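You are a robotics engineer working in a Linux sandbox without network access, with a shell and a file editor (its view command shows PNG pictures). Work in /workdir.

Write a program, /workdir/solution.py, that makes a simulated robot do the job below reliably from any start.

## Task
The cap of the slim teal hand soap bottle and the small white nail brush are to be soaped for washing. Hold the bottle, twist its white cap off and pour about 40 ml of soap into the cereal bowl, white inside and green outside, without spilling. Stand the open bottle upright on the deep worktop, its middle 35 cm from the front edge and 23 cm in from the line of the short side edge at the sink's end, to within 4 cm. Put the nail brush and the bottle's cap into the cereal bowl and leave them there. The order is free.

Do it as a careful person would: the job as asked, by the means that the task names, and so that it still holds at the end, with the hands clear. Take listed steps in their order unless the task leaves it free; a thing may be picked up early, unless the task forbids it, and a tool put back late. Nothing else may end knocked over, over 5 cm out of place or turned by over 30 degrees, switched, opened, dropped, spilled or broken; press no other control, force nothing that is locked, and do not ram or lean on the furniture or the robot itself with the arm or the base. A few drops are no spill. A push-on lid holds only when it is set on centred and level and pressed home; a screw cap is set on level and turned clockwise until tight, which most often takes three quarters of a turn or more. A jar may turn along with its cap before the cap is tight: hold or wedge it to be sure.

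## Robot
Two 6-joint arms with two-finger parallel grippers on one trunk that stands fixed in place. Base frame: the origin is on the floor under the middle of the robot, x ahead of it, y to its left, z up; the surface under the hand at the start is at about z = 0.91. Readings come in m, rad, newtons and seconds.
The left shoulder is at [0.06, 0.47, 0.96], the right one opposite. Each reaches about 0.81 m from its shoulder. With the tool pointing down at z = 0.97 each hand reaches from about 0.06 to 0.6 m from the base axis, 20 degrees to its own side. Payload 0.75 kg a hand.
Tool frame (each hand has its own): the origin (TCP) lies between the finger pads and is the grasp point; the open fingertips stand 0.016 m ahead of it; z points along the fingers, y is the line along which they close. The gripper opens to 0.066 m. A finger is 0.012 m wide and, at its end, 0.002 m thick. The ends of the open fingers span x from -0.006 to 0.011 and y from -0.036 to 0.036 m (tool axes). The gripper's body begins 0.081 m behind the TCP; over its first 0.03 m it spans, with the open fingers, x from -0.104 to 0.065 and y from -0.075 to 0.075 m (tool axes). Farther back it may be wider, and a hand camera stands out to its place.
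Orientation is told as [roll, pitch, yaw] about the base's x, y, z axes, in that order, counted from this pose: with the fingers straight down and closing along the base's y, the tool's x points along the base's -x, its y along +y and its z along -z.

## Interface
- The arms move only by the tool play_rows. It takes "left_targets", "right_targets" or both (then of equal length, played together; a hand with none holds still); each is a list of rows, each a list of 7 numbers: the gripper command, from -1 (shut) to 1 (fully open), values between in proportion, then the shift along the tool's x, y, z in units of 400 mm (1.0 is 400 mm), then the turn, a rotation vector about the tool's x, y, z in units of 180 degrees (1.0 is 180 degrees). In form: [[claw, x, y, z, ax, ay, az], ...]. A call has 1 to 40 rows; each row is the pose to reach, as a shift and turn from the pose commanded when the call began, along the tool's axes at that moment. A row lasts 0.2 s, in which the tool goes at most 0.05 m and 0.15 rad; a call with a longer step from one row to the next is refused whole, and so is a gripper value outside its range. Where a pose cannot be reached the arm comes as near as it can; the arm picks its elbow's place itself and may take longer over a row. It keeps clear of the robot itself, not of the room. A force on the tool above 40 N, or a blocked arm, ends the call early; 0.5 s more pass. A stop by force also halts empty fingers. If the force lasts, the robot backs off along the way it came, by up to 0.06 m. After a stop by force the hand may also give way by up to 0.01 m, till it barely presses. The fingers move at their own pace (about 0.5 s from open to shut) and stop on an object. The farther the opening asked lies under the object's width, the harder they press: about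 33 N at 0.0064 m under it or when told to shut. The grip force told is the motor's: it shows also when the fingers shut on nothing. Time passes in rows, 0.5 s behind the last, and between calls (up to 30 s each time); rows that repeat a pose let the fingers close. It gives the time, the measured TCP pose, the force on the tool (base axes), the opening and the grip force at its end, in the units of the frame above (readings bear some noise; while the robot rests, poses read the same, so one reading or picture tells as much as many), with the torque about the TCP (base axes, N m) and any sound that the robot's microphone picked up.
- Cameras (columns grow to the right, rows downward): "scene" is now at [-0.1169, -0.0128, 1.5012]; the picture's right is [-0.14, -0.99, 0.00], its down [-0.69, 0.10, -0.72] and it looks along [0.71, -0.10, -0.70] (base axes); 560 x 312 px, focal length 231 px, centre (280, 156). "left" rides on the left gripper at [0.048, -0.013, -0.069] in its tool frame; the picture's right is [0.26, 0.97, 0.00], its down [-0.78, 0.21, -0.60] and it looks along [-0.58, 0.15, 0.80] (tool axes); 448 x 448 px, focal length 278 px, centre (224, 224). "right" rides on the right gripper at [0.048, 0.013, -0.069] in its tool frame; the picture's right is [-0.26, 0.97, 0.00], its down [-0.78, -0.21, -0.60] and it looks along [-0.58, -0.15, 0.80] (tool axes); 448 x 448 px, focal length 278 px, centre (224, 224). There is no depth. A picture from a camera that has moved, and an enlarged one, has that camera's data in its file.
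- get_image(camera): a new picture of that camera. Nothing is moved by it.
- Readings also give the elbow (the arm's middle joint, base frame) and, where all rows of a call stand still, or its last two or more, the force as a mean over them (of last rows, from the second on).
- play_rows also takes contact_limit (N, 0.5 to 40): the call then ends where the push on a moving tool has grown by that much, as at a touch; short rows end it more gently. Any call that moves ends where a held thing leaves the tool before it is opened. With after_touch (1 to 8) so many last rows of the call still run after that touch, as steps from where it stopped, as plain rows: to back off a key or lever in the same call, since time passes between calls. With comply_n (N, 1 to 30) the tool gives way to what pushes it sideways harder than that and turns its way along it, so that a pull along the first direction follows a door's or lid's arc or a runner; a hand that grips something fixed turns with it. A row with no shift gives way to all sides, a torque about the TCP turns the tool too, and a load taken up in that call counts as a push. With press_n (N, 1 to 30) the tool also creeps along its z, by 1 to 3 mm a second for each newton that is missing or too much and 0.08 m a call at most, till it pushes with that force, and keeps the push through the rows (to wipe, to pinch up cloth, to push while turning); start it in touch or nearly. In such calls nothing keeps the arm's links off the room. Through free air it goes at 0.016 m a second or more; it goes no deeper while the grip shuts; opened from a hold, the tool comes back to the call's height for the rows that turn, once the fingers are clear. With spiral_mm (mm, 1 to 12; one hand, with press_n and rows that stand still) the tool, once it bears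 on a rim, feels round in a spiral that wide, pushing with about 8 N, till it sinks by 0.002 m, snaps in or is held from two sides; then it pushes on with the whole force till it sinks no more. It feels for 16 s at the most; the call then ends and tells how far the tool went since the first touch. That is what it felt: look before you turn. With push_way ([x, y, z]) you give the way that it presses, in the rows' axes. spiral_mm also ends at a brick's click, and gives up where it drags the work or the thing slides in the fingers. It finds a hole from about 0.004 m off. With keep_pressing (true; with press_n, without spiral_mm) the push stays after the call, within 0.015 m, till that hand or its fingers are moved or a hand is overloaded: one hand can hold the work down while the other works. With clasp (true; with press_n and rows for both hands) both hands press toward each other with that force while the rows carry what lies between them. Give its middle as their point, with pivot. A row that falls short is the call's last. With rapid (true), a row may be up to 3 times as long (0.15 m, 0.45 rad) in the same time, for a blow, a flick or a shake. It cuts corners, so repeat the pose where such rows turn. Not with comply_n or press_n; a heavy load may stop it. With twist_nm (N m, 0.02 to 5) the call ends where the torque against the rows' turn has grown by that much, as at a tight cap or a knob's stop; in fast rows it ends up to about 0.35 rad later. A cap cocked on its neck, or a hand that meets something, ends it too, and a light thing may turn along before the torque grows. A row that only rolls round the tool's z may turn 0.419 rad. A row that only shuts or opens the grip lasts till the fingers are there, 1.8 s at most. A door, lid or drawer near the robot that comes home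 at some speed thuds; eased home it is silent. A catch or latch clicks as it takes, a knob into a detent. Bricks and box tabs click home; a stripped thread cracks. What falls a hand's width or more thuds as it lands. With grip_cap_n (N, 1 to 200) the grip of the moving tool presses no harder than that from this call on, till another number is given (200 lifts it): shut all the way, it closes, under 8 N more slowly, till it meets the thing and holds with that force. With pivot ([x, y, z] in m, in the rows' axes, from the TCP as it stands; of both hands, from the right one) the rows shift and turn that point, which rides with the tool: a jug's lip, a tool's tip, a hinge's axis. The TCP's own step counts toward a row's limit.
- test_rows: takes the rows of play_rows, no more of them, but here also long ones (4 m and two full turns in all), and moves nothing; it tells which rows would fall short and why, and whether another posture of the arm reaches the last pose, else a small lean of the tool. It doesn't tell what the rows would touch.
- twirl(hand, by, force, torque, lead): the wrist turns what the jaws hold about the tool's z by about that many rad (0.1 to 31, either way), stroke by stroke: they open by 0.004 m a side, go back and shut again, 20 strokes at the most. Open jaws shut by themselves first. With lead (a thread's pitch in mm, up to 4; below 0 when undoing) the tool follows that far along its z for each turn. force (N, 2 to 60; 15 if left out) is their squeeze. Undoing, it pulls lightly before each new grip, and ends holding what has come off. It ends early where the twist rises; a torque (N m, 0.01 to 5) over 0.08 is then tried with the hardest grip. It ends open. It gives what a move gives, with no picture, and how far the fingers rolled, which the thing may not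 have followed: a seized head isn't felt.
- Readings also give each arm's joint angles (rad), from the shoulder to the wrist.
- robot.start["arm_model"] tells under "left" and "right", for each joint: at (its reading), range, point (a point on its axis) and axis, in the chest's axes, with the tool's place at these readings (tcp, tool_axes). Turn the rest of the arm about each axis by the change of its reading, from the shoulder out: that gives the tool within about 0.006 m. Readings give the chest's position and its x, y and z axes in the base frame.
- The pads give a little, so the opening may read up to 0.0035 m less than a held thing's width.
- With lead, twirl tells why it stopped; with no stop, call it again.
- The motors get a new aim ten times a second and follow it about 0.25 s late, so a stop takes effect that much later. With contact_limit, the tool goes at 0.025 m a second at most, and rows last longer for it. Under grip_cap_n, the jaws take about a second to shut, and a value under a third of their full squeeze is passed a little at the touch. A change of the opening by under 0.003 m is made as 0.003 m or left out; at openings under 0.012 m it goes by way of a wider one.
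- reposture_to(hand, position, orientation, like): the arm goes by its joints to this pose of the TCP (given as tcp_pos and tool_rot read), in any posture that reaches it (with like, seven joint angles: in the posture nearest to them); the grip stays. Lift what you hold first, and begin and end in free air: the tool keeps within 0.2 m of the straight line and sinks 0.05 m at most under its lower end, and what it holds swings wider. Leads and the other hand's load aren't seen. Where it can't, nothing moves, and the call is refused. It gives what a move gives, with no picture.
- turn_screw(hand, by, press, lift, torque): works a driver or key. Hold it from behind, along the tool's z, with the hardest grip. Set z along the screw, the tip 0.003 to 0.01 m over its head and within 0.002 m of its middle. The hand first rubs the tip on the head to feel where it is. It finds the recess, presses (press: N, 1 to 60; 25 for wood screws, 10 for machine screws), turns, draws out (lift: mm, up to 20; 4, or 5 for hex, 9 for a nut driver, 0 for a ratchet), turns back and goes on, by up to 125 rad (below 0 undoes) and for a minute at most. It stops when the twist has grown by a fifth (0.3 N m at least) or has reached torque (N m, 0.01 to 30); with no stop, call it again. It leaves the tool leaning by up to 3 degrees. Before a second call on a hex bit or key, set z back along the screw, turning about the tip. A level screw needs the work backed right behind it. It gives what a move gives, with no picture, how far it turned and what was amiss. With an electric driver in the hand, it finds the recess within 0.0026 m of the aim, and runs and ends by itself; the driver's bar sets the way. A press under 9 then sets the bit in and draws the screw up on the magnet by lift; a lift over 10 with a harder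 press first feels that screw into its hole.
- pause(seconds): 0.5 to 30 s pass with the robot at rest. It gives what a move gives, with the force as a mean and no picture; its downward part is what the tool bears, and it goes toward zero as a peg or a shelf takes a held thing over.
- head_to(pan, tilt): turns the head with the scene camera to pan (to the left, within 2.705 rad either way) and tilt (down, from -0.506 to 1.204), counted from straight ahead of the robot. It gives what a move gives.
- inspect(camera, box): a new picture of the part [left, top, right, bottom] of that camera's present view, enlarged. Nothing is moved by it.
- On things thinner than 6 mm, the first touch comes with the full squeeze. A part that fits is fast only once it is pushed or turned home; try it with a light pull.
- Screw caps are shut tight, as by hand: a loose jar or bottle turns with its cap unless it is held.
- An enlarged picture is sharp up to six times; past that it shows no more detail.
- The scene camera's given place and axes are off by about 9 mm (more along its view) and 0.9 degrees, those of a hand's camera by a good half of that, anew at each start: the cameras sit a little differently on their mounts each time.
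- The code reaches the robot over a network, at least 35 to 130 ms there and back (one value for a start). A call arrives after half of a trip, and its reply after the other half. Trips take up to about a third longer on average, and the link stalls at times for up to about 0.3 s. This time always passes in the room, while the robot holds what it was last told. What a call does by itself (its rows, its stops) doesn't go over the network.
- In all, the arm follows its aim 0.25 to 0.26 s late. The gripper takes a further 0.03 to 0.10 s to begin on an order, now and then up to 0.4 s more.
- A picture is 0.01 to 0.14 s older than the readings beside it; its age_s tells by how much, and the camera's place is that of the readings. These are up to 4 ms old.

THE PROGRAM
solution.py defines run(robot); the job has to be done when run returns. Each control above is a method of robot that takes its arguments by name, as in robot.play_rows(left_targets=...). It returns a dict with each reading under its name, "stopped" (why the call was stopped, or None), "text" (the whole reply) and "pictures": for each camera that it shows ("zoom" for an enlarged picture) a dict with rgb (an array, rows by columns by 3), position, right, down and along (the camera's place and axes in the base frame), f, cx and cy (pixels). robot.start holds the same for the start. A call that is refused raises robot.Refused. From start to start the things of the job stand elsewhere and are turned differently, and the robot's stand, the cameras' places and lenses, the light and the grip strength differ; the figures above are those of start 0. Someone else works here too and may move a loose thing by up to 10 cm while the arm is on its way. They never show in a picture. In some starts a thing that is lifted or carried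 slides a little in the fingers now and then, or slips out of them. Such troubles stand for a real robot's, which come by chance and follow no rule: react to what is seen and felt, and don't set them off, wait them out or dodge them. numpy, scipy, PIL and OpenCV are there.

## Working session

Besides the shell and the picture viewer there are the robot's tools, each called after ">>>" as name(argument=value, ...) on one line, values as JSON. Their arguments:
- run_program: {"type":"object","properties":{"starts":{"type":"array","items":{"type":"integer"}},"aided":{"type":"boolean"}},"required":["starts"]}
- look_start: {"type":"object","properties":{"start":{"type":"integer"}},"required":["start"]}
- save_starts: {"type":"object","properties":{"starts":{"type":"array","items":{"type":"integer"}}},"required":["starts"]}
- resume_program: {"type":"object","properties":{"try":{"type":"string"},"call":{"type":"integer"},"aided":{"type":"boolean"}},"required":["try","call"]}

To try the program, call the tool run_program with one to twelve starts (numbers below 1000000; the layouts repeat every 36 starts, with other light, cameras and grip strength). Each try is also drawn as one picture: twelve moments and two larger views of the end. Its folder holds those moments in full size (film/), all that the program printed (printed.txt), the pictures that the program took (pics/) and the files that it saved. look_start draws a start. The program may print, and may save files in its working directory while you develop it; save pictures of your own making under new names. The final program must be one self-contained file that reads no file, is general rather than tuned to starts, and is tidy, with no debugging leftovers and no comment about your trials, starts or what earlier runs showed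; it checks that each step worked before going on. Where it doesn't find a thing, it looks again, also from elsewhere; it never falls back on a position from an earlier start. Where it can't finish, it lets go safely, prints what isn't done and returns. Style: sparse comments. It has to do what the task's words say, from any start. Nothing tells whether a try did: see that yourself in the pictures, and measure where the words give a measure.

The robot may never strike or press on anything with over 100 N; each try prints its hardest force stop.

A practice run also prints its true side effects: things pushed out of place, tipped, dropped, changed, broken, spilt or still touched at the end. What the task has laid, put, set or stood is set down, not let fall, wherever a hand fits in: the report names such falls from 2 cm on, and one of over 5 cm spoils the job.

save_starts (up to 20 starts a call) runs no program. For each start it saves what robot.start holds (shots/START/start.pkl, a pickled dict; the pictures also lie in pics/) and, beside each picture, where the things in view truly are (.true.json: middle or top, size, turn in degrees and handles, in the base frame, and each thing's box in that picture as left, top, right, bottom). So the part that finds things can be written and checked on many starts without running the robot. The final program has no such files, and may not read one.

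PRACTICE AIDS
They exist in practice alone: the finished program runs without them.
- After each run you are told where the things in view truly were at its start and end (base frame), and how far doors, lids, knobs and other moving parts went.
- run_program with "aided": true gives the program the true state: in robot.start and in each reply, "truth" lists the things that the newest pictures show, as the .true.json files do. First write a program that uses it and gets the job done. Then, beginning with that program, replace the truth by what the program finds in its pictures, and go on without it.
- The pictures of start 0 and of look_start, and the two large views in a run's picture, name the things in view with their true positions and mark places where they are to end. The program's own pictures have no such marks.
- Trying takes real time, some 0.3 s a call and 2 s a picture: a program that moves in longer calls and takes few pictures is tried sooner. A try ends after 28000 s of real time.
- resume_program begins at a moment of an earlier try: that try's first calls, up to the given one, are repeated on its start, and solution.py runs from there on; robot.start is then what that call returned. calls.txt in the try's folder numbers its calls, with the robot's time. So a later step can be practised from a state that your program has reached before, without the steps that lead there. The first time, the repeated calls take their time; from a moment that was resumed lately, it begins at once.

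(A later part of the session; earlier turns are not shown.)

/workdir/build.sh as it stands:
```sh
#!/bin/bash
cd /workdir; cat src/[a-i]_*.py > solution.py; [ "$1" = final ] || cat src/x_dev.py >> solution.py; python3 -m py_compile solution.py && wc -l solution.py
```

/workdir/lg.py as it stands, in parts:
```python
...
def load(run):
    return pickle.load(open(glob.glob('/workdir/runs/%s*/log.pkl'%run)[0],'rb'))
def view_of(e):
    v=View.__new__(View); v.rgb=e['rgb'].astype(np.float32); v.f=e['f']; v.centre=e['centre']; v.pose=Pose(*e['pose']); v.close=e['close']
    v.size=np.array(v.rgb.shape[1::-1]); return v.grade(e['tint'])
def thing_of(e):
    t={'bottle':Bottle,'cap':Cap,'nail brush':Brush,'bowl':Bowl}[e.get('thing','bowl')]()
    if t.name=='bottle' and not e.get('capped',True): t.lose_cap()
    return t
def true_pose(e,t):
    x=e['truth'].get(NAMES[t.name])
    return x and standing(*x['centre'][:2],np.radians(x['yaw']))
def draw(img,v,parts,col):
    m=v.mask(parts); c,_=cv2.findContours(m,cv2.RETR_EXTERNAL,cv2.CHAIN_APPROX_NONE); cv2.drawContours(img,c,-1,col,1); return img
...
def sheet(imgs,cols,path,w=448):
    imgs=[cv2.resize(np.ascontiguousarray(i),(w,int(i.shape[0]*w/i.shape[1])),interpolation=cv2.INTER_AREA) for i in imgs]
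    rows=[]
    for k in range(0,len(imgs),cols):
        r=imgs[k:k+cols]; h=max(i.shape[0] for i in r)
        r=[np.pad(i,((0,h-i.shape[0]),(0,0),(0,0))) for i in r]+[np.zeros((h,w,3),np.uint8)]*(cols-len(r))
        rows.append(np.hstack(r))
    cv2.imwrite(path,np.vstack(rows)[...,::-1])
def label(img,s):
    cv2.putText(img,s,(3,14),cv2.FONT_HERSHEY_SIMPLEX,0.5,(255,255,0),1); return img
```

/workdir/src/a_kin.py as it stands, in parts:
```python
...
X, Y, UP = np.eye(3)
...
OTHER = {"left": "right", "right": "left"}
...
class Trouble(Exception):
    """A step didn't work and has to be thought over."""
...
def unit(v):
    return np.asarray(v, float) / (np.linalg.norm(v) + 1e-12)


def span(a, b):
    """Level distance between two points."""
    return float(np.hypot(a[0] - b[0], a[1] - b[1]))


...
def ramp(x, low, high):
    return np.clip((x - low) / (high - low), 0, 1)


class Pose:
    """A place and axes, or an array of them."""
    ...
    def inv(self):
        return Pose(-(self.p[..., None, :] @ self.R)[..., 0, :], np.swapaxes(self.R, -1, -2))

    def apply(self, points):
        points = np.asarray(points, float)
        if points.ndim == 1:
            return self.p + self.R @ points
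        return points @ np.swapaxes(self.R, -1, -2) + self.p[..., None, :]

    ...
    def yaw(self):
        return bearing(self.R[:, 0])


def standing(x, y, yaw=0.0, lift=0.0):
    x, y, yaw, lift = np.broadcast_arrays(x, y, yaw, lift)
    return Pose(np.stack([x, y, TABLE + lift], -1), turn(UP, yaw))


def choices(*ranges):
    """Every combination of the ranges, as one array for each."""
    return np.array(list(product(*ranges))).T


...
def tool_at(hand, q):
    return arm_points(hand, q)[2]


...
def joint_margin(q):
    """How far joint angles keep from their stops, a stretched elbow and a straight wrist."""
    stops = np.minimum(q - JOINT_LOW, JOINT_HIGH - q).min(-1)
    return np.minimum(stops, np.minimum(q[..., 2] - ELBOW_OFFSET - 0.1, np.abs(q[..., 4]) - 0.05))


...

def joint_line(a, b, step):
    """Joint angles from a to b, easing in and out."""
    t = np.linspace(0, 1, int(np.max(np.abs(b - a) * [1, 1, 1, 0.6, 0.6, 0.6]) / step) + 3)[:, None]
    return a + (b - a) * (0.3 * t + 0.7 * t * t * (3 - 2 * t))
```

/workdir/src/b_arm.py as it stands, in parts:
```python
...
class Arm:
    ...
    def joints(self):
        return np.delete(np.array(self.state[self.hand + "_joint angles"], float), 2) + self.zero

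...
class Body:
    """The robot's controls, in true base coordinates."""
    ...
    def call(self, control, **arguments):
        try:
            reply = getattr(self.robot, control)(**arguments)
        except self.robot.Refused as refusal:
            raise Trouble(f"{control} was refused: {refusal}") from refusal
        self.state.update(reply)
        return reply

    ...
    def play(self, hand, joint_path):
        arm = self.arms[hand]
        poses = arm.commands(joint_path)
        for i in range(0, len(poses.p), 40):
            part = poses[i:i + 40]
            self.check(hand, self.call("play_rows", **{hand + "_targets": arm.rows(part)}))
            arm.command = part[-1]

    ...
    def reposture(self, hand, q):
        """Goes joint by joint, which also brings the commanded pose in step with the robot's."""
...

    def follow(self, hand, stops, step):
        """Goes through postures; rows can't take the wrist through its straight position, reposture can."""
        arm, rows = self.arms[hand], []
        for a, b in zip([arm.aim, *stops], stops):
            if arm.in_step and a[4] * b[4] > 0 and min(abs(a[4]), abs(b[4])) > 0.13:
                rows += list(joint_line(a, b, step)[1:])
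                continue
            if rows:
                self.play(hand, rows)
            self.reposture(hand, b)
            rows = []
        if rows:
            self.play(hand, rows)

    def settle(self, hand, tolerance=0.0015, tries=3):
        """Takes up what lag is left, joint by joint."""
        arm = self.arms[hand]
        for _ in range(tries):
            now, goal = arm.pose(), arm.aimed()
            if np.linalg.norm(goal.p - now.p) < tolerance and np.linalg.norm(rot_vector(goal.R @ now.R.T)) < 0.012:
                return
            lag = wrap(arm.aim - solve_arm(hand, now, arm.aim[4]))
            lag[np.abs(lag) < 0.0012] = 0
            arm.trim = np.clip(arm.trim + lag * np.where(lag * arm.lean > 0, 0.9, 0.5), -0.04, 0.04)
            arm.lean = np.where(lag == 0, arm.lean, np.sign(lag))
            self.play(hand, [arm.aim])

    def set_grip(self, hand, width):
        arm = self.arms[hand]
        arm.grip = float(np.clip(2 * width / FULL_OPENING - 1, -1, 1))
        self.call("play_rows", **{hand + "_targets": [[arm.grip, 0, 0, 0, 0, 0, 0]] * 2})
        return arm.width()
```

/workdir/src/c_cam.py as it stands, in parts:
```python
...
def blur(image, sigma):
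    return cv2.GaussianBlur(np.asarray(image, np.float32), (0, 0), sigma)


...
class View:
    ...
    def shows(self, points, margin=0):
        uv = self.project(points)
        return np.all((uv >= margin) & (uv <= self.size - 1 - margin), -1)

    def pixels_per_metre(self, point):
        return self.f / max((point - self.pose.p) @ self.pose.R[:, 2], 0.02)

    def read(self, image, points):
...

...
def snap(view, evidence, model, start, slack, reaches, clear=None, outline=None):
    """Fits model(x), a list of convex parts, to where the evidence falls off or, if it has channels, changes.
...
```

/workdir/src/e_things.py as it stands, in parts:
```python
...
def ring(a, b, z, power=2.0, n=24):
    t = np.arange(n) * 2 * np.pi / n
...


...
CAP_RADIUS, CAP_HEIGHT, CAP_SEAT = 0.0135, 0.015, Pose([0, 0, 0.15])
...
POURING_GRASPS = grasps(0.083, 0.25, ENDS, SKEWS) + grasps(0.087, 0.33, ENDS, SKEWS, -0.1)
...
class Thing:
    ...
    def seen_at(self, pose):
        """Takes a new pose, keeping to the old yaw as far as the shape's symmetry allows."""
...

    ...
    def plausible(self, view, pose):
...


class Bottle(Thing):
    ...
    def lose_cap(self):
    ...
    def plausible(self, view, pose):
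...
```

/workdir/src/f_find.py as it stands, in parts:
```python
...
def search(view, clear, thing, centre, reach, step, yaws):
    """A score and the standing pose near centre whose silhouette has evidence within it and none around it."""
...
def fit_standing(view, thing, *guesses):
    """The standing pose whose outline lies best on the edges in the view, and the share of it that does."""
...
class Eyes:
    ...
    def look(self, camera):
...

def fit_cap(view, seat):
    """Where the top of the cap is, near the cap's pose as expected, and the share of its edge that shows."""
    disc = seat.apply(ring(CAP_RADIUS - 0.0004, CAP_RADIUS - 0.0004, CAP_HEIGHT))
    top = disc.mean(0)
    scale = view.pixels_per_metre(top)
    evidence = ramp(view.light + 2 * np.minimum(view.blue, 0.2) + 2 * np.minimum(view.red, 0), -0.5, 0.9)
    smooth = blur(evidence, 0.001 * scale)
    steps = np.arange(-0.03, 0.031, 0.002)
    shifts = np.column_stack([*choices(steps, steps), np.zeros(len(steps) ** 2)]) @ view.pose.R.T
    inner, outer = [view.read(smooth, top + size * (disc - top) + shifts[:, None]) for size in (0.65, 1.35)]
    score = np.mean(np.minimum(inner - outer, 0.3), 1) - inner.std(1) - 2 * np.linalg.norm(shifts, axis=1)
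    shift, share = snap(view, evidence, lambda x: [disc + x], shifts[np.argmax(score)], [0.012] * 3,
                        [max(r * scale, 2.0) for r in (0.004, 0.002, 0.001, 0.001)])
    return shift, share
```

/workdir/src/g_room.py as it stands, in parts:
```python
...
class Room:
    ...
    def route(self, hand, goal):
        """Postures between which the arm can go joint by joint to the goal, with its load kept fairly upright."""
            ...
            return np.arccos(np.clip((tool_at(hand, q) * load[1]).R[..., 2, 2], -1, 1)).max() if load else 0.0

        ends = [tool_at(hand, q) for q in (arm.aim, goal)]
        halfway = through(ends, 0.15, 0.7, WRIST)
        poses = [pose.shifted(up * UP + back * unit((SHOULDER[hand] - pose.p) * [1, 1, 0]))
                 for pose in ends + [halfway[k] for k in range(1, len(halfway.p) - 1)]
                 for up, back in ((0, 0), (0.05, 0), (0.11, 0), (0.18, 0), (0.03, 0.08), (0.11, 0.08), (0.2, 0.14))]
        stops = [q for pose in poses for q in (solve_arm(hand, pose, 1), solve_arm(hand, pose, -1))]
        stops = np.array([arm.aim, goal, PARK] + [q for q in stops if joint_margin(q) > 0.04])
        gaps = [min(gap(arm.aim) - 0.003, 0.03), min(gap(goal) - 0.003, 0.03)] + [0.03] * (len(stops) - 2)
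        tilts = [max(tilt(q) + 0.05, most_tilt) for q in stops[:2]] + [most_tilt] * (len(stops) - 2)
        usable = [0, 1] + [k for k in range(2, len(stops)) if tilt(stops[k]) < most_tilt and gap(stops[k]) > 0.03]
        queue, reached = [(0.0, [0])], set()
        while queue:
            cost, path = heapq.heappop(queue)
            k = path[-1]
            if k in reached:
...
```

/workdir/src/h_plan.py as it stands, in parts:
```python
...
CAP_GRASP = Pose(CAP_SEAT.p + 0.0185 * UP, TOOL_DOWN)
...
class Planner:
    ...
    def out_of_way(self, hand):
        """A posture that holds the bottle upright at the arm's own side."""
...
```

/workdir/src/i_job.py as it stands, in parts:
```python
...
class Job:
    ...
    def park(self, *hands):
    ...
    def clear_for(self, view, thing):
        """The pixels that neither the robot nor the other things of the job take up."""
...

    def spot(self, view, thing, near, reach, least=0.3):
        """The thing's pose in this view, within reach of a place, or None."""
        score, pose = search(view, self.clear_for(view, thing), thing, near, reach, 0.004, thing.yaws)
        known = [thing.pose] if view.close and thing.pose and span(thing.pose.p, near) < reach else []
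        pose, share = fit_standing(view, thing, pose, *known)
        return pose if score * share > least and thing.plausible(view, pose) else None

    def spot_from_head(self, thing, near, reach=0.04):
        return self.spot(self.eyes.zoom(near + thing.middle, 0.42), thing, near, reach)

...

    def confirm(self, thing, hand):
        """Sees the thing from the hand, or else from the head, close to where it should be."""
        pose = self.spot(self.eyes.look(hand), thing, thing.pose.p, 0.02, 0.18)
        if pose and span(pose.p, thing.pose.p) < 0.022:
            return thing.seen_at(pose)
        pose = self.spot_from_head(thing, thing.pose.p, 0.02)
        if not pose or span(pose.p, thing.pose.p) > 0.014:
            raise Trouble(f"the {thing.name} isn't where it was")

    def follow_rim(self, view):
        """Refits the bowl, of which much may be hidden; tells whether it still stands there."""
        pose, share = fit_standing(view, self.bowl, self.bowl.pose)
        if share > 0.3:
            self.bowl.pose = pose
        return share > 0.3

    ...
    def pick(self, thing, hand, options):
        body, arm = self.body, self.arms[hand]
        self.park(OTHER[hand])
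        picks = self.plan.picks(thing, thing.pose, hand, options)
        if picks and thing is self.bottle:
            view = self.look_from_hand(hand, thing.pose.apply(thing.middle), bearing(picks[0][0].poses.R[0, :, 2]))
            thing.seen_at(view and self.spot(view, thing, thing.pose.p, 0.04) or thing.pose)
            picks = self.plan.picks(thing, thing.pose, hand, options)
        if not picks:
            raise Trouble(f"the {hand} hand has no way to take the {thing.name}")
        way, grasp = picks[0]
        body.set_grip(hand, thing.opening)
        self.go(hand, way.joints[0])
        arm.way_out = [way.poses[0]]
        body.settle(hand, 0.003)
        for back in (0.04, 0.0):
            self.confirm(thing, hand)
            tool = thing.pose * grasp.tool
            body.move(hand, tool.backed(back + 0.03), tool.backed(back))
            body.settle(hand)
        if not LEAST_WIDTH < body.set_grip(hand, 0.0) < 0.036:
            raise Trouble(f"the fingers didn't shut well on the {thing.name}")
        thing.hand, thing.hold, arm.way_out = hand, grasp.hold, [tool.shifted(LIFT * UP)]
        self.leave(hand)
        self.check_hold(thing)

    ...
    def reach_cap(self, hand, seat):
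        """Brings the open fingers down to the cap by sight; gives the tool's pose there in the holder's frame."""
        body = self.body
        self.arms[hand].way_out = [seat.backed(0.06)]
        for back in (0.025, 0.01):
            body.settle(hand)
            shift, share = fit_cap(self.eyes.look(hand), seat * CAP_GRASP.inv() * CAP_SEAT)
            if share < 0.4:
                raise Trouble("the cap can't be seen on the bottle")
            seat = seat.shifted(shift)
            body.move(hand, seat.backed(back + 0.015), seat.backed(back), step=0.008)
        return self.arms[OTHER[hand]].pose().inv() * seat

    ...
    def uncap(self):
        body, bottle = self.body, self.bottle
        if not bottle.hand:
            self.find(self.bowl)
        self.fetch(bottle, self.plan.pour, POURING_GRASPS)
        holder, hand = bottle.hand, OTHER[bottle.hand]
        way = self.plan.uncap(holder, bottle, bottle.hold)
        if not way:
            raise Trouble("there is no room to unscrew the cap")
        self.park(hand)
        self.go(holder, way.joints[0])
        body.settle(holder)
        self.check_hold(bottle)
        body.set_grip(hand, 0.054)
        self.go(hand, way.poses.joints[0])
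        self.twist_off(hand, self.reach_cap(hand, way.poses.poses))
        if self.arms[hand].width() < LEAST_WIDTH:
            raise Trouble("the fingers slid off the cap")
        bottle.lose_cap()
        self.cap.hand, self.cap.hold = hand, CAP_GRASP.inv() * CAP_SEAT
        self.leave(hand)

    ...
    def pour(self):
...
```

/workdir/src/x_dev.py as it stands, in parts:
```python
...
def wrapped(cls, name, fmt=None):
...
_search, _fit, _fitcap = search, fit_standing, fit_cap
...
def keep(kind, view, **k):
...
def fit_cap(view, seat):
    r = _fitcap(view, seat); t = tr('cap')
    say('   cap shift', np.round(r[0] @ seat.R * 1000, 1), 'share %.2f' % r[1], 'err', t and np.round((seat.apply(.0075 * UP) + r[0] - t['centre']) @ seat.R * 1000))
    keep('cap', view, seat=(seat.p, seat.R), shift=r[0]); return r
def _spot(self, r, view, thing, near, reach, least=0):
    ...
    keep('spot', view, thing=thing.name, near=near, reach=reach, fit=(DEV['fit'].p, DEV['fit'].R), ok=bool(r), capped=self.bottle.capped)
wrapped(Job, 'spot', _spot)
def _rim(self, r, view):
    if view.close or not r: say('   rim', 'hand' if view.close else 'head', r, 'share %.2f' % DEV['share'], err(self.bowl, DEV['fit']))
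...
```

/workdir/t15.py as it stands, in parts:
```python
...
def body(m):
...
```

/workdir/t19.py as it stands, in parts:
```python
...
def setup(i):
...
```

View /workdir/v/a.png

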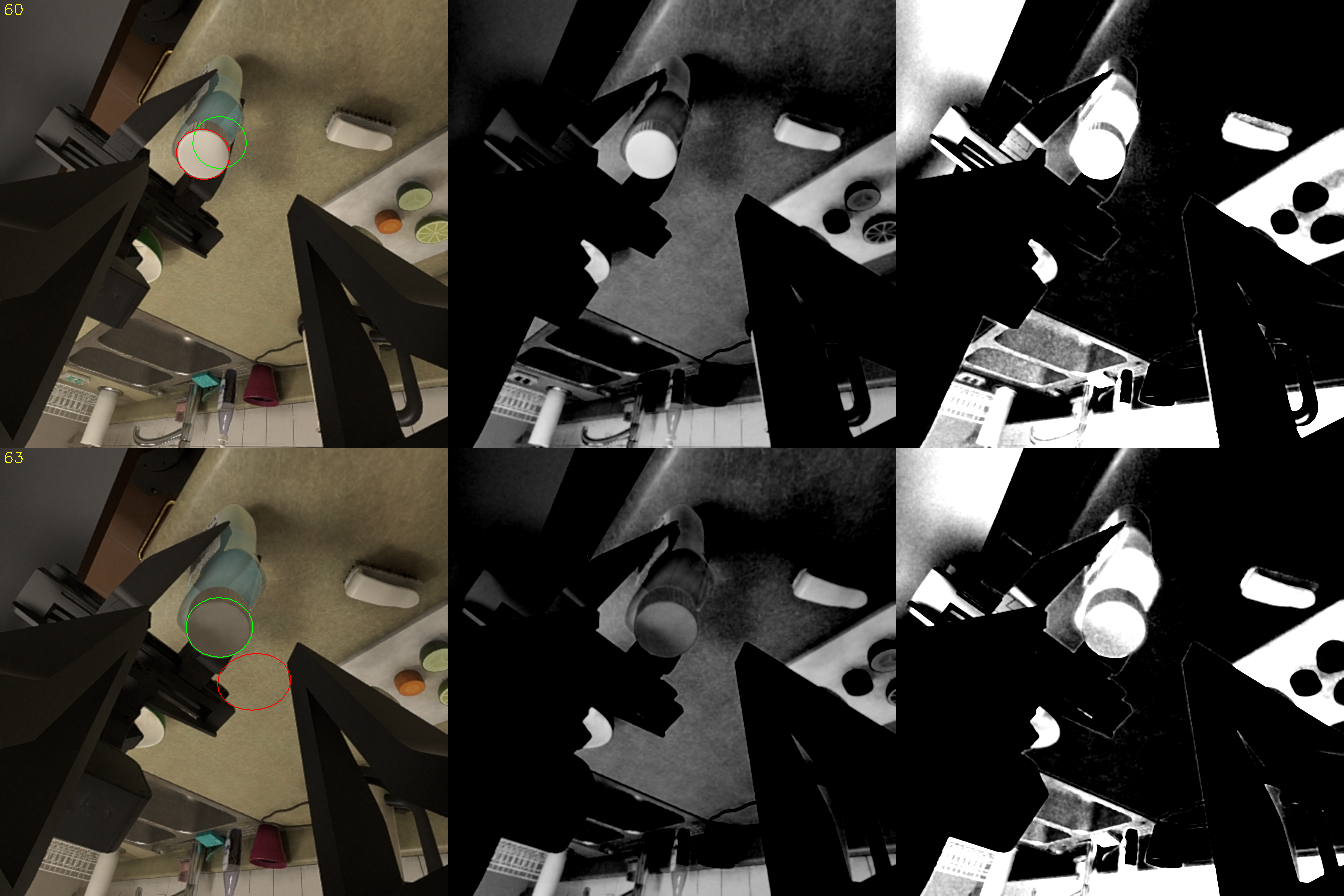

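```bash
cd /workdir && python3 - <<'E'
p='src/f_find.py'; s=open(p).read()
old=s[s.index("def fit_cap("):]
new='''def fit_cap(view, seat, reach):
    """How far the cap's top is from where that pose puts it, and the share of its edge that shows."""
    disc = seat.apply(ring(CAP_RADIUS - 0.0004, CAP_RADIUS - 0.0004, CAP_HEIGHT))
    top = disc.mean(0)
    scale = view.pixels_per_metre(top)
    hues = blur(view.hues, 0.0004 * scale)
    steps = np.arange(-reach, reach + 1e-4, 0.001)
    across, down, depth = choices(steps, steps, (-0.4 * reach, 0.0, 0.4 * reach))
    shifts = np.column_stack([across, down]) @ view.pose.R[:, :2].T + depth[:, None] * unit(top - view.pose.p)
    core, inner, outer = [view.read(hues, top + size * (disc - top) + shifts[:, None]) for size in (0.4, 0.88, 1.12)]
    edge = np.tanh(np.linalg.norm(inner - outer, axis=2) / 0.3) - np.tanh(np.linalg.norm(inner - core, axis=2) / 0.3)
    neutral = view.read(ramp(view.blue, 0.0, 0.1) * (1 - view.teal) * view.clear, top + 0.7 * (disc - top) + shifts[:, None])
    score = edge.mean(1) + 0.5 * neutral.mean(1) - 4 * np.linalg.norm(shifts, axis=1)
    return snap(view, 1.5 * view.hues, lambda x: [disc + x], shifts[np.argmax(score)], [0.012] * 3,
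                [max(r * scale, 2.0) for r in (0.002, 0.0012, 0.001)])
'''
s=s.replace(old,new); open(p,'w').write(s)
p='src/i_job.py'; s=open(p).read()
s=s.replace('''        for back in (0.025, 0.01):
            body.settle(hand)
            shift, share = fit_cap(self.eyes.look(hand), seat * CAP_GRASP.inv() * CAP_SEAT)
''','''        for reach, back in ((0.025, 0.025), (0.005, 0.01)):
            body.settle(hand)
            shift, share = fit_cap(self.eyes.look(hand), seat * CAP_GRASP.inv() * CAP_SEAT, reach)
''')
old=s[s.index("    def spot(self"):s.index("    def spot_from_head(self")]
new='''    def spot(self, view, thing, near, reach):
        """The thing's pose in this view, within reach of a place, or None."""
        score, pose = search(view, self.clear_for(view, thing), thing, near, reach, 0.004, thing.yaws)
        pose, share = fit_standing(view, thing, pose)
        return pose if score * share > 0.3 and thing.plausible(view, pose) else None

    def respot(self, view, thing):
        """The same for a thing that should still stand as it did, of which less need show."""
        clear, reach = self.clear_for(view, thing), 0.004 if thing is self.bottle else 0.016
        score, pose = search(view, clear, thing, thing.pose.p, reach, 0.004, [thing.pose.yaw()])
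        pose, share = fit_standing(view, thing, pose, thing.pose)
        return pose if score * share > 0.15 and span(pose.p, thing.pose.p) < 0.02 and thing.plausible(view, pose) else None

'''
s=s.replace(old,new)
old=s[s.index("    def confirm(self"):s.index("    def follow_rim(self")]
new='''    def confirm(self, thing, hand):
        """Sees the thing from the hand, or else from the head, close to where it should be."""
        pose = self.respot(self.eyes.look(hand), thing)
        if pose:
            return thing.seen_at(pose)
        pose = self.spot_from_head(thing, thing.pose.p, 0.02)
        if not pose or span(pose.p, thing.pose.p) > 0.014:
            raise Trouble(f"the {thing.name} isn't where it was")

'''
s=s.replace(old,new)
open(p,'w').write(s)
p='src/x_dev.py'; s=open(p).read()
s=s.replace("def fit_cap(view, seat):\n    r = _fitcap(view, seat)","def fit_cap(view, seat, reach):\n    r = _fitcap(view, seat, reach)").replace("keep('cap', view,","keep('cap', view, reach=reach,")
s=s.replace("wrapped(Job, 'spot', _spot)","wrapped(Job, 'spot', _spot)\nwrapped(Job, 'respot', lambda self, r, view, thing: _spot(self, r, view, thing, thing.pose.p, 0))")
open(p,'w').write(s)
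E
cat > t22.py <<'E'
from lg import *
import time
out=[]
for run in sys.argv[1:]:
  for e in load(run):
    if e['kind']=='cap':
        v=view_of(e); seat=Pose(*e['seat']); disc=seat.apply(ring(CAP_RADIUS,CAP_RADIUS,CAP_HEIGHT))
        t0=time.time(); sh,share=fit_cap(v,seat,e.get('reach',0.025))
        print(run,e['n'],np.round(sh@seat.R*1000,1),'%.2f'%share,'err',np.round((seat.apply(.0075*UP)+sh-e['truth']['lid']['centre'])@seat.R*1000),'%.1fs'%(time.time()-t0))
        a=draw(draw(e['rgb'].copy(),v,[disc],(0,255,0)),v,[disc+sh],(255,0,0))
        out+=[label(a[40:300,100:360].copy(),run+' '+str(e['n']))]
sheet(out[:24],6,'v/a.png',260)
E
python3 t22.py 015 018; python3 - <<'E'
from lg import *
for e in load('018')+load('016')[:20]:
    if e['kind']=='spot' and e['close'] and e['thing']=='bottle' and e['reach']<0.03:
        v=view_of(e); t=thing_of(e); T=true_pose(e,t)
        for d in (0,(0.03,0),(-0.03,0),(0,0.03),(0,-0.03),(.026,.015),(-.026,-.015)):
            K=standing(*(e['near'][:2]+d),T.yaw()+.02)
            sc,p=search(v,v.clear,t,K.p,0.004,0.004,[K.yaw()]); p,sh=fit_standing(v,t,p,K)
            print(e['n'],d,'%.2f %.2f = %.2f'%(sc,sh,sc*sh),np.round((p.p-T.p)[:2]*1000),'moved %.0f'%(span(p.p,K.p)*1000),t.plausible(v,p))
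E
```

```text
015 63 [-2.2 -2.4  1.9] 1.00 err [-1. -5. -1.] 0.1s
015 66 [ 0.7 -0.5  0.5] 0.99 err [ 0. -5. -1.] 0.0s
018 60 [ 7.3 -6.8  2.3] 1.00 err [-0. -5. -0.] 0.1s
018 63 [ 1.5 -0.4 -0.4] 0.98 err [ 1. -5. -1.] 0.1s
018 70 [11.2 -5.3  1.3] 1.00 err [-0. -5. -1.] 0.0s
018 73 [ 1.6  0.3 -1.6] 0.98 err [ 1. -5. -2.] 0.0s
018 82 [ 8.  -6.2 -3.3] 1.00 err [-1. -5.  0.] 0.1s
018 85 [ 1.4  0.4 -3.8] 0.98 err [ 1. -5. -2.] 0.1s
018 93 [ 9.5 -5.5  0.7] 1.00 err [-0. -5. -0.] 0.1s
018 96 [ 1.6  0.  -1.4] 0.98 err [ 1. -5. -2.] 0.0s
018 102 [10.8 -6.1  2.2] 1.00 err [-0. -5. -1.] 0.0s
018 104 [ 1.6  0.1 -1.5] 0.98 err [ 1. -5. -2.] 0.0s
45 0 0.28 0.77 = 0.22 [0. 2.] moved 4 True
45 (0.03, 0) 0.41 0.81 = 0.33 [28.  3.] moved 2 True
45 (-0.03, 0) 0.19 0.67 = 0.13 [-23.  -4.] moved 11 True
45 (0, 0.03) -0.34 0.39 = -0.13 [-15.  31.] moved 12 False
45 (0, -0.03) -0.19 0.27 = -0.05 [ -2. -31.] moved 2 False
45 (0.026, 0.015) 0.05 0.78 = 0.04 [28.  7.] moved 10 True
45 (-0.026, -0.015) 0.17 0.44 = 0.07 [-20. -10.] moved 10 True
49 0 0.31 0.75 = 0.24 [2. 2.] moved 6 True
49 (0.03, 0) 0.40 0.67 = 0.27 [22.  1.] moved 5 True
49 (-0.03, 0) 0.19 0.47 = 0.09 [-24.   3.] moved 9 True
49 (0, 0.03) -0.35 0.38 = -0.13 [-9. 31.] moved 6 False
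49 (0, -0.03) -0.24 0.24 = -0.06 [-10. -31.] moved 7 False
49 (0.026, 0.015) 0.01 0.70 = 0.01 [18.  5.] moved 12 True
49 (-0.026, -0.015) 0.13 0.43 = 0.06 [-49. -13.] moved 20 True
45 0 0.38 0.81 = 0.31 [6. 4.] moved 8 True
45 (0.03, 0) 0.42 0.78 = 0.33 [31.  8.] moved 7 True
45 (-0.03, 0) 0.19 0.47 = 0.09 [-24.  -1.] moved 8 True
45 (0, 0.03) -0.32 0.46 = -0.15 [-13.  30.] moved 11 False
45 (0, -0.03) -0.15 0.26 = -0.04 [ -9. -31.] moved 8 False
45 (0.026, 0.015) 0.29 0.81 = 0.24 [31. 11.] moved 8 True
45 (-0.026, -0.015) 0.19 0.47 = 0.09 [-16.  -8.] moved 13 True
49 0 0.34 0.66 = 0.22 [2. 3.] moved 4 True
49 (0.03, 0) 0.37 0.72 = 0.26 [22.  5.] moved 7 True
49 (-0.03, 0) 0.16 0.45 = 0.07 [-21.  -0.] moved 11 True
49 (0, 0.03) -0.33 0.40 = -0.13 [ 5. 32.] moved 7 False
49 (0, -0.03) -0.26 0.21 = -0.05 [ -4. -31.] moved 4 False
49 (0.026, 0.015) 0.21 0.65 = 0.13 [21.  8.] moved 9 True
49 (-0.026, -0.015) 0.17 0.37 = 0.06 [-39. -17.] moved 12 True
64 0 0.39 0.81 = 0.32 [3. 3.] moved 5 True
64 (0.03, 0) 0.42 0.78 = 0.32 [31.  8.] moved 7 True
64 (-0.03, 0) 0.19 0.46 = 0.09 [-29.  -2.] moved 4 True
64 (0, 0.03) -0.32 0.48 = -0.15 [-13.  29.] moved 11 False
64 (0, -0.03) -0.15 0.25 = -0.04 [-10. -33.] moved 10 False
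64 (0.026, 0.015) 0.31 0.82 = 0.26 [32. 12.] moved 9 True
64 (-0.026, -0.015) 0.17 0.45 = 0.08 [-33. -15.] moved 5 True
68 0 0.34 0.66 = 0.22 [2. 3.] moved 4 True
68 (0.03, 0) 0.37 0.69 = 0.25 [21.  5.] moved 8 True
68 (-0.03, 0) 0.17 0.48 = 0.08 [-19.  -0.] moved 13 True
68 (0, 0.03) -0.34 0.34 = -0.12 [ 7. 33.] moved 9 False
68 (0, -0.03) -0.26 0.19 = -0.05 [ -6. -32.] moved 6 False
68 (0.026, 0.015) 0.19 0.65 = 0.12 [20.  7.] moved 10 True
68 (-0.026, -0.015) 0.17 0.36 = 0.06 [-38. -17.] moved 11 True
```

```bash
cd /workdir && python3 - <<'E'
p='src/i_job.py'; s=open(p).read()
old=s[s.index("    def confirm(self"):s.index("    def follow_rim(self")]
new='''    def confirm(self, thing, hand, found_at):
        """Makes sure that a thing stands as it did. From so near, a hand judges the bottle's distance badly."""
        pose = thing is not self.bottle and self.respot(self.eyes.look(hand), thing)
        if pose:
            return thing.seen_at(pose)
        pose = self.spot_from_head(thing, thing.pose.p, 0.08)
        if pose and min(span(pose.p, found_at), span(pose.p, thing.pose.p)) < 0.008:
            return
        if pose or thing is not self.bottle or not self.respot(self.eyes.look(hand), thing):
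            raise Trouble(f"the {thing.name} isn't where it was")

'''
s=s.replace(old,new)
s=s.replace("self.confirm(thing, hand)\n","self.confirm(thing, hand, found_at)\n")
s=s.replace('''        body, arm = self.body, self.arms[hand]
        self.park(OTHER[hand])
        picks =''','''        body, arm, found_at = self.body, self.arms[hand], thing.pose.p
        self.park(OTHER[hand])
        picks =''')
open(p,'w').write(s)
E
./build.sh
```

```text
1808 solution.py
```

>>> run_program(starts=[0], aided=true)

```text
start 0: the program ran to its end; ended at 130 s after 91 calls; force stops 0; side effects: hand soap is still touched; hand soap/cap is still touched; picture: runs/019_start0/film.png
truly, at the start (base frame, m): hand soap bottle middle [0.559, 0.026, 0.991], turned -150.0 degrees; cereal bowl middle [0.348, -0.146, 0.944], turned -174.0 degrees; deep worktop top [0.64, 0.42, 0.91], turned -90.0 degrees; nail brush middle [0.459, 0.239, 0.929], turned -154.0 degrees; lid middle [0.559, 0.026, 1.068], turned -150.0 degrees; scrubbing brush middle [0.37, 0.443, 0.952], turned -90.0 degrees; mug middle [0.37, 0.582, 0.957], turned -90.0 degrees; mug middle [0.37, 0.732, 0.957], turned -90.0 degrees; potato middle [0.585, 0.335, 0.939], turned -70.0 degrees; side plate middle [0.613, 0.59, 0.92], turned -90.0 degrees; spoon middle [0.605, 0.447, 0.919], turned -10.0 degrees; cucumber end middle [0.575, 0.235, 0.933], turned -90.0 degrees; potato middle [0.66, 0.315, 0.939], turned -20.0 degrees
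truly, at the end (base frame, m): hand soap bottle middle [0.479, -0.472, 1.225], turned -175.0 degrees; cereal bowl middle [0.348, -0.146, 0.944], turned -174.0 degrees; deep worktop top [0.64, 0.42, 0.91], turned -90.0 degrees; nail brush middle [0.459, 0.239, 0.929], turned -154.0 degrees; lid middle [0.316, 0.474, 1.149], turned -153.0 degrees; scrubbing brush middle [0.37, 0.443, 0.952], turned -90.0 degrees; mug middle [0.37, 0.582, 0.957], turned -90.0 degrees; mug middle [0.37, 0.732, 0.957], turned -90.0 degrees; potato middle [0.585, 0.335, 0.939], turned -70.0 degrees; side plate middle [0.613, 0.59, 0.92], turned -90.0 degrees; spoon middle [0.605, 0.447, 0.919], turned -10.0 degrees; cucumber end middle [0.575, 0.235, 0.933], turned -90.0 degrees; potato middle [0.66, 0.315, 0.939], turned -20.0 degrees
truly, parts that move: cutlery drawer slides from 0 (shut) to 420 (open) mm: 0 at the start, 0 to 0 on the way, 0 at the end
 OK score 0.91 share 0.99 shift [ 1. -0.] err [-1. -2.] yaw 0
[ 39  52.1]    spot bottle head OK score 0.82 share 0.99 shift [-0.  0.] err [-5. -3.] yaw 0
[ 39  52.1] > pick bottle right 
[ 41  56.8]    spot bottle hand OK score 0.61 share 0.99 shift [2. 4.] err [-3.  1.] yaw 0
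[ 45  61.9]    spot bottle head OK score 0.76 share 0.98 shift [-3. -4.] err [-6. -3.] yaw 1
[ 48  65.0]    spot bottle head OK score 0.58 share 0.64 shift [-4. -4.] err [-7. -3.] yaw -1
[ 53  70.9]    shut right 0.0283 lag [-1.  1.  2.] [0. 0. 0.]
[ 60  85.7]    held bottle off (tool axes) [ 0. -2. -1.] tilt true/own 10 11 w 0.0283
[ 60  85.7]    cap shift [ 3.3 -5.8  1.7] share 1.00 err [ 1. -6. -1.]
[ 63  88.4]    cap shift [1.4 0.1 0. ] share 0.98 err [ 2. -5. -3.]
[ 66  92.9]    shut left 0.0252 lag [-0.  0.  1.] [ 1. -0.  6.]
[ 70 101.9]    shut left 0.0255 lag [-0.  0.  0.] [-0. -1.  8.]
[ 74 110.9]    shut left 0.0252 lag [ 0. -0. -0.] [ 0. -1. 10.]
[ 77 117.0] > pour
[ 80 125.2]    held bottle off (tool axes) [ 5. -2. -1.] tilt true/own 2 0 w 0.0277
[ 80 125.2]    held cap off (tool axes) [-3.  3. -1.] tilt true/own 17 17 w 0.0252
[ 80 125.2]    spot bowl head OK score 0.92 share 1.00 shift [-1.  0.] err [-2. -1.] yaw 0
Trouble in pouring the soap: reposture_to was refused: it found no way there; nothing moved
[ 81 125.2] > pour
[ 82 125.2]    spot bowl head OK score 0.92 share 1.00 shift [ 0. -0.] err [-2. -1.] yaw 0
Trouble in pouring the soap: reposture_to was refused: it found no way there; nothing moved
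[ 83 125.2] > pour
[ 84 125.2]    spot bowl head OK score 0.93 share 1.00 shift [0. 0.] err [-2. -1.] yaw 0
Trouble in pouring the soap: reposture_to was refused: it found no way there; nothing moved
[ 85 125.2] > pour
[ 86 125.2]    spot bowl head OK score 0.92 share 1.00 shift [-0. -0.] err [-2. -1.] yaw 0
Trouble in pouring the soap: reposture_to was refused: it found no way there; nothing moved
[ 87 125.2] > pour
[ 88 125.2]    spot bowl head OK score 0.92 share 1.00 shift [-0. -0.] err [-2. -2.] yaw 0
Trouble in pouring the soap: reposture_to was refused: it found no way there; nothing moved
Not done: pouring the soap
Not done: standing the bottle in its place
Not done: putting the cap in the bowl
Not done: putting the nail brush in the bowl
[ 91 125.2] END poured 0.0 goal [ 0.602 -0.     0.91 ] {'hand soap bottle': ([0.479, -0.472, 1.225], 2), 'cereal bowl': ([0.348, -0.146, 0.944], 0), 'nail brush': ([0.459, 0.239, 0.929], 0), 'lid': ([0.316, 0.474, 1.149], 17)}
```

```bash
cd /workdir; tail -n +12 runs/019_start0/printed.txt | cut -c1-150 | head -100
```

```text
[ 39  52.1]    spot bottle head OK score 0.82 share 0.99 shift [-0.  0.] err [-5. -3.] yaw 0
[ 39  52.1] > pick bottle right 
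[ 41  56.8]    spot bottle hand OK score 0.61 share 0.99 shift [2. 4.] err [-3.  1.] yaw 0
[ 45  61.9]    spot bottle head OK score 0.76 share 0.98 shift [-3. -4.] err [-6. -3.] yaw 1
[ 48  65.0]    spot bottle head OK score 0.58 share 0.64 shift [-4. -4.] err [-7. -3.] yaw -1
[ 53  70.9]    shut right 0.0283 lag [-1.  1.  2.] [0. 0. 0.]
[ 60  85.7]    held bottle off (tool axes) [ 0. -2. -1.] tilt true/own 10 11 w 0.0283
[ 60  85.7]    cap shift [ 3.3 -5.8  1.7] share 1.00 err [ 1. -6. -1.]
[ 63  88.4]    cap shift [1.4 0.1 0. ] share 0.98 err [ 2. -5. -3.]
[ 66  92.9]    shut left 0.0252 lag [-0.  0.  1.] [ 1. -0.  6.]
[ 70 101.9]    shut left 0.0255 lag [-0.  0.  0.] [-0. -1.  8.]
[ 74 110.9]    shut left 0.0252 lag [ 0. -0. -0.] [ 0. -1. 10.]
[ 77 117.0] > pour
[ 80 125.2]    held bottle off (tool axes) [ 5. -2. -1.] tilt true/own 2 0 w 0.0277
[ 80 125.2]    held cap off (tool axes) [-3.  3. -1.] tilt true/own 17 17 w 0.0252
[ 80 125.2]    spot bowl head OK score 0.92 share 1.00 shift [-1.  0.] err [-2. -1.] yaw 0
Trouble in pouring the soap: reposture_to was refused: it found no way there; nothing moved
[ 81 125.2] > pour
[ 82 125.2]    spot bowl head OK score 0.92 share 1.00 shift [ 0. -0.] err [-2. -1.] yaw 0
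Trouble in pouring the soap: reposture_to was refused: it found no way there; nothing moved
[ 83 125.2] > pour
[ 84 125.2]    spot bowl head OK score 0.93 share 1.00 shift [0. 0.] err [-2. -1.] yaw 0
Trouble in pouring the soap: reposture_to was refused: it found no way there; nothing moved
[ 85 125.2] > pour
[ 86 125.2]    spot bowl head OK score 0.92 share 1.00 shift [-0. -0.] err [-2. -1.] yaw 0
Trouble in pouring the soap: reposture_to was refused: it found no way there; nothing moved
[ 87 125.2] > pour
[ 88 125.2]    spot bowl head OK score 0.92 share 1.00 shift [-0. -0.] err [-2. -2.] yaw 0
Trouble in pouring the soap: reposture_to was refused: it found no way there; nothing moved
Not done: pouring the soap
Not done: standing the bottle in its place
Not done: putting the cap in the bowl
Not done: putting the nail brush in the bowl
[ 91 125.2] END poured 0.0 goal [ 0.602 -0.     0.91 ] {'hand soap bottle': ([0.479, -0.472, 1.225], 2), 'cereal bowl': ([0.348, -0.146, 0.944], 0), '
```

```bash
cd /workdir && cat t19.py | head -40; tail -25 runs/019_start0/calls.txt
```

```text
import pickle,glob,time,json,sys,dev
for f in ('a_kin','b_arm','c_cam','d_cal','e_things','f_find','g_room','h_plan'): exec(open(f'src/{f}.py').read())
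np.set_printoptions(suppress=True,linewidth=190,precision=2)
L=pickle.load(open('layouts.pkl','rb'))
def mk(d):
    v=View.__new__(View); v.__dict__.update(d); v.pose=Pose(*v.pose); v.close=False; return v
D={int(r.split('start')[1]):{k:mk(d) for k,d in V.items()} for r,T,V in pickle.load(open('sc.pkl','rb'))}
class FA:
    aim=PARK
    def __init__(s,h): s.h=h
    def width(s): return .066
    def opening(s): return .066
    def aimed(s): return tool_at(s.h,s.aim)
def setup(i):
    bowl,bottle,cap,brush=Bowl(),Bottle(),Cap(),Brush()
    room=Room({h:FA(h) for h in HANDS},bowl,[bottle,cap,brush])
    def put(l):
        bowl.pose=standing(*l['bowl']); bottle.pose=standing(*l['bottle'],np.radians(l['byaw'])); brush.pose=standing(*l['brush'],np.radians(l['nyaw']))
    j=i if i in D else 0
    put(L[j]); v=D[j]['scene']; v.grade(worktop_tint(v)); room.chart(v,np.r_[L[j]['corner'],TABLE]); room.corner=np.r_[L[i]['corner'],TABLE]; put(L[i])
    class E: whole=v
    return room,Planner(room,E),bowl,bottle,cap,brush
if __name__=='__main__':
  ims=[]
  for i in (0,3,14,21,26,13):
    room,P,bowl,bottle,cap,brush=setup(i)
    im=np.zeros(room.bare.shape+(3,),np.uint8); im[room.bare==0]=80
    for (top,d),c in zip(room.layers,((0,255,0),(0,255,255),(0,0,255))): im[d==0]=c
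    ims.append(im[::-1,::-1])
  cv2.imwrite('v/a.png',cv2.resize(np.vstack([np.hstack(ims[:3]),np.hstack(ims[3:])]),None,fx=1.5,fy=1.5))
  f=lambda w:'%.2f'%w.score if w else ' -- '
  for i in range(36):
    room,P,bowl,bottle,cap,brush=setup(i); t0=time.time(); s='%2d'%i
    hold=POURING_GRASPS[0].hold
    for h in HANDS:
        pk=P.picks(bottle,bottle.pose,h,POURING_GRASPS); pk2=P.picks(bottle,bottle.pose,h,LIFTING_GRASPS); pb=P.picks(brush,brush.pose,h,brush.grasps)
        keep=bottle.pose; bottle.pose=None
        po=P.pour(h,bottle,hold); un=P.uncap(h,bottle,hold); go=P.to_goal(h,bottle,hold)
        ib=[P.into_bowl(h,brush,g.hold) for g in brush.grasps[::12]]; ib=max([w for w in ib if w],key=lambda w:w.score,default=None)
        ic=P.into_bowl(h,cap,CAP_GRASP.inv()*CAP_SEAT)
62 88.4 s play_rows
63 88.5 s get_image
64 89.8 s play_rows
65 91.6 s play_rows
66 92.9 s play_rows
67 96.3 s play_rows
68 97.6 s play_rows
69 100.6 s play_rows
70 101.9 s play_rows
71 105.3 s play_rows
72 106.6 s play_rows
73 109.7 s play_rows
74 110.9 s play_rows
75 114.3 s play_rows
76 115.8 s play_rows
77 117.0 s play_rows
78 119.7 s play_rows
79 125.2 s play_rows
80 125.4 s inspect
81 126.2 s inspect
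82 127.0 s inspect
83 127.9 s inspect
84 128.7 s inspect
85 129.6 s inspect
86 129.7 s get_image
```

```bash
cd /workdir && cat > t23.py <<'E'
from t19 import *
room,P,bowl,bottle,cap,brush=setup(0)
hold=POURING_GRASPS[0].hold
for hold in (POURING_GRASPS[0].hold,POURING_GRASPS[5].hold):
  bottle.hand,bottle.hold='right',hold; bottle.lose_cap()
  q=P.out_of_way('right'); room.arms['right'].aim=q
  w=P.pour('right',bottle,hold); print(q,w.joints[0],w.poses,w.score); print(room.route('right',w.joints[0]))
  u=P.uncap('right',bottle,hold); print('uncap',u.joints[0], u.poses.joints[0])
  print(w.joints)
E
python3 t23.py
```

```text
[ 0.   -0.44  1.92  0.    0.33  0.  ] [ 0.58 -0.37  2.28 -1.5  -0.54  1.34] (np.float64(1.1441539861131709), -1, 0.07, 0.026) 0.7302364685185887
[[ 0.58 -0.37  2.28 -1.5  -0.54  1.34]]
uncap [ 1.14  0.71  0.96  0.7   0.47 -0.79] [ 0.69 -0.07  1.27  0.17  1.82 -0.4 ]
[[ 0.58 -0.37  2.28 -1.5  -0.54  1.34]
 [ 0.57 -0.36  2.27 -1.48 -0.53  1.18]
 [ 0.56 -0.35  2.28 -1.43 -0.51  1.  ]
 [ 0.54 -0.34  2.29 -1.36 -0.5   0.8 ]
 [ 0.53 -0.32  2.3  -1.26 -0.5   0.57]
 [ 0.52 -0.3   2.31 -1.15 -0.51  0.32]
 [ 0.51 -0.27  2.33 -1.02 -0.53  0.07]
 [ 0.5  -0.24  2.36 -0.9  -0.57 -0.19]
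 [ 0.49 -0.2   2.38 -0.79 -0.62 -0.43]
 [ 0.49 -0.16  2.4  -0.69 -0.69 -0.66]
 [ 0.49 -0.11  2.43 -0.62 -0.77 -0.87]
 [ 0.48 -0.06  2.45 -0.56 -0.86 -1.07]
 [ 0.48 -0.07  2.45 -0.54 -0.88 -1.2 ]
 [ 0.48 -0.08  2.44 -0.54 -0.9  -1.33]]
[ 0.   -0.44  1.92  0.    0.33  0.  ] [ 0.58 -0.37  2.28 -1.5  -0.54  1.34] (np.float64(1.1441539861131709), -1, 0.07, 0.026) 0.7302364685185887
[[ 0.58 -0.37  2.28 -1.5  -0.54  1.34]]
uncap [ 1.14  0.71  0.96  0.7   0.47 -0.79] [ 0.69 -0.07  1.27  0.17  1.82 -0.92]
[[ 0.58 -0.37  2.28 -1.5  -0.54  1.34]
 [ 0.57 -0.36  2.27 -1.48 -0.53  1.18]
 [ 0.56 -0.35  2.28 -1.43 -0.51  1.  ]
 [ 0.54 -0.34  2.29 -1.36 -0.5   0.8 ]
 [ 0.53 -0.32  2.3  -1.26 -0.5   0.57]
 [ 0.52 -0.3   2.31 -1.15 -0.51  0.32]
 [ 0.51 -0.27  2.33 -1.02 -0.53  0.07]
 [ 0.5  -0.24  2.36 -0.9  -0.57 -0.19]
 [ 0.49 -0.2   2.38 -0.79 -0.62 -0.43]
 [ 0.49 -0.16  2.4  -0.69 -0.69 -0.66]
 [ 0.49 -0.11  2.43 -0.62 -0.77 -0.87]
 [ 0.48 -0.06  2.45 -0.56 -0.86 -1.07]
 [ 0.48 -0.07  2.45 -0.54 -0.88 -1.2 ]
 [ 0.48 -0.08  2.44 -0.54 -0.9  -1.33]]
```

```bash
cd /workdir && cat src/a_kin.py src/b_arm.py > solution.py && cat >> solution.py <<'E'

def run(robot):
    np.set_printoptions(suppress=True, linewidth=200, precision=2)
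    b = Body(robot); a = b.arms['right']; a.grip = -1; b.arms['left'].grip = -1
    print(a.joints())
    goal = np.array([0.58, -0.37, 2.28, -1.5, -0.54, 1.34]); q0 = a.joints()
    def attempt(name, q):
        keep = (a.command, a.aim, a.in_step)
        try:
            t = b.state['time_s']; b.reposture('right', q); print(name, 'ok', q, a.joints(), b.state['time_s'] - t, b.state['text'][:0]); return True
        except Trouble as e:
            print(name, 'refused', q, tool_at('right', q).p, e)
    for s in (1.0, 0.9, 0.75, 0.55):
        if attempt('share %.2f' % s, q0 + (goal - q0) * s): break
    attempt('goal', goal)
    attempt('back', q0)
    attempt('a', q0 + (goal - q0) * 0.2)
    attempt('b', q0 + (goal - q0) * 0.55)
    try:
        b.play('right', joint_line(a.aim, goal, 0.05)[1:]); print('rows ok', a.joints())
    except Trouble as e: print(e, b.state['text'])
    b.call('get_image', camera='scene')
E
```

```text
(no output)
```

>>> resume_program(try="019_start0", call=79, aided=true)

```text
start 0: the program ran to its end; ended at 134 s after 10 calls; force stops 0; side effects: hand soap is still touched; hand soap/cap is still touched; picture: runs/020_start0/film.png
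truly, at the start (base frame, m): hand soap bottle middle [0.559, 0.026, 0.991], turned -150.0 degrees; cereal bowl middle [0.348, -0.146, 0.944], turned -174.0 degrees; deep worktop top [0.64, 0.42, 0.91], turned -90.0 degrees; nail brush middle [0.459, 0.239, 0.929], turned -154.0 degrees; lid middle [0.559, 0.026, 1.068], turned -150.0 degrees; scrubbing brush middle [0.37, 0.443, 0.952], turned -90.0 degrees; mug middle [0.37, 0.582, 0.957], turned -90.0 degrees; mug middle [0.37, 0.732, 0.957], turned -90.0 degrees; potato middle [0.585, 0.335, 0.939], turned -70.0 degrees; side plate middle [0.613, 0.59, 0.92], turned -90.0 degrees; spoon middle [0.605, 0.447, 0.919], turned -10.0 degrees; cucumber end middle [0.575, 0.235, 0.933], turned -90.0 degrees; potato middle [0.66, 0.315, 0.939], turned -20.0 degrees
truly, at the end (base frame, m): hand soap bottle middle [0.332, -0.171, 1.101], turned -109.0 degrees; cereal bowl middle [0.348, -0.146, 0.944], turned -174.0 degrees; deep worktop top [0.64, 0.42, 0.91], turned -90.0 degrees; nail brush middle [0.459, 0.239, 0.929], turned -154.0 degrees; lid middle [0.316, 0.474, 1.149], turned -153.0 degrees; scrubbing brush middle [0.37, 0.443, 0.952], turned -90.0 degrees; mug middle [0.37, 0.582, 0.957], turned -90.0 degrees; mug middle [0.37, 0.732, 0.957], turned -90.0 degrees; potato middle [0.585, 0.335, 0.939], turned -70.0 degrees; side plate middle [0.613, 0.59, 0.92], turned -90.0 degrees; spoon middle [0.605, 0.447, 0.919], turned -10.0 degrees; cucumber end middle [0.575, 0.235, 0.933], turned -90.0 degrees; cutlery drawer middle [0.469, 0.053, 0.758], slid to 0.0 (shut 0.0, open 0.42); potato middle [0.66, 0.315, 0.939], turned -20.0 degrees
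truly, parts that move: cutlery drawer slides from 0 (shut) to 420 (open) mm: 0 at the start, 0 to 0 on the way, 0 at the end
[-0.   -0.43  1.92 -0.01  0.34  0.  ]
share 1.00 refused [ 0.58 -0.37  2.28 -1.5  -0.54  1.34] [ 0.33 -0.17  1.11] reposture_to was refused: it found no way there; nothing moved
share 0.90 refused [ 0.52 -0.38  2.24 -1.35 -0.45  1.21] [ 0.37 -0.19  1.14] reposture_to was refused: it found no way there; nothing moved
share 0.75 refused [ 0.43 -0.39  2.19 -1.13 -0.32  1.01] [ 0.42 -0.24  1.17] reposture_to was refused: it found no way there; nothing moved
share 0.55 ok [ 0.32 -0.4   2.12 -0.83 -0.14  0.74] [ 0.32 -0.39  2.11 -0.79 -0.13  0.7 ] 2.200000000000003 
goal ok [ 0.58 -0.37  2.28 -1.5  -0.54  1.34] [ 0.58 -0.36  2.28 -1.51 -0.54  1.34] 1.799999999999983 
back refused [-0.   -0.43  1.92 -0.01  0.34  0.  ] [ 0.48 -0.47  1.23] reposture_to was refused: it found no way there; nothing moved
a refused [ 0.11 -0.42  1.99 -0.3   0.16  0.27] [ 0.49 -0.43  1.23] reposture_to was refused: it found no way there; nothing moved
b ok [ 0.32 -0.4   2.12 -0.83 -0.14  0.74] [ 0.32 -0.39  2.12 -0.81 -0.14  0.72] 2.0 
rows ok [ 0.58 -0.37  2.28 -1.5  -0.54  1.33]
```

```bash
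cd /workdir && python3 - <<'E'
p='src/a_kin.py'; s=open(p).read()
old=s[s.index("def joint_line("):]
new='''def joint_line(a, b, step):
    """Joint angles from a to b, easing in and out and skipping the wrist's straight position."""
    t = np.linspace(0, 1, int(np.max(np.abs(b - a) * [1, 1, 1, 0.6, 0.6, 0.6]) / step) + 3)[:, None]
    q = a + (b - a) * (0.3 * t + 0.7 * t * t * (3 - 2 * t))
    q[1:, 4] = np.copysign(np.maximum(np.abs(q[1:, 4]), 0.14), q[1:, 4])
    return q
'''
s=s.replace(old,new); open(p,'w').write(s)
p='src/b_arm.py'; s=open(p).read()
old=s[s.index("    def follow(self"):s.index("    def settle(self")]
new='''    def follow(self, hand, stops, step):
        """Goes through postures; rows can't take the wrist through its straight position, reposture can."""
        arm = self.arms[hand]
        path = np.vstack([joint_line(a, b, step)[1:] for a, b in zip([arm.aim, *stops], stops)])
        for part in np.split(path, np.flatnonzero(np.diff(np.sign(path[:, 4]))) + 1):
            if not arm.in_step or arm.aim[4] * part[0, 4] < 0:
                self.reposture(hand, part[0])
            self.play(hand, part)

'''
s=s.replace(old,new)
s=s.replace('''    def set_grip(self''','''    def hold_still(self, hand):
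        """Takes off the lead for friction, so that a jolt doesn't make the arm creep on."""
        self.arms[hand].lean = np.zeros(6)
        self.play(hand, [self.arms[hand].aim])

    def set_grip(self''')
open(p,'w').write(s)
p='src/i_job.py'; s=open(p).read()
s=s.replace('''        body.settle(holder)
''','''        body.settle(holder)
        body.hold_still(holder)
''')
open(p,'w').write(s)
p='src/g_room.py'; s=open(p).read()
s=s.replace("if joint_margin(q) > 0.04])","if joint_margin(q) > 0.09])")
open(p,'w').write(s)
E
./build.sh
```

```text
1811 solution.py
```

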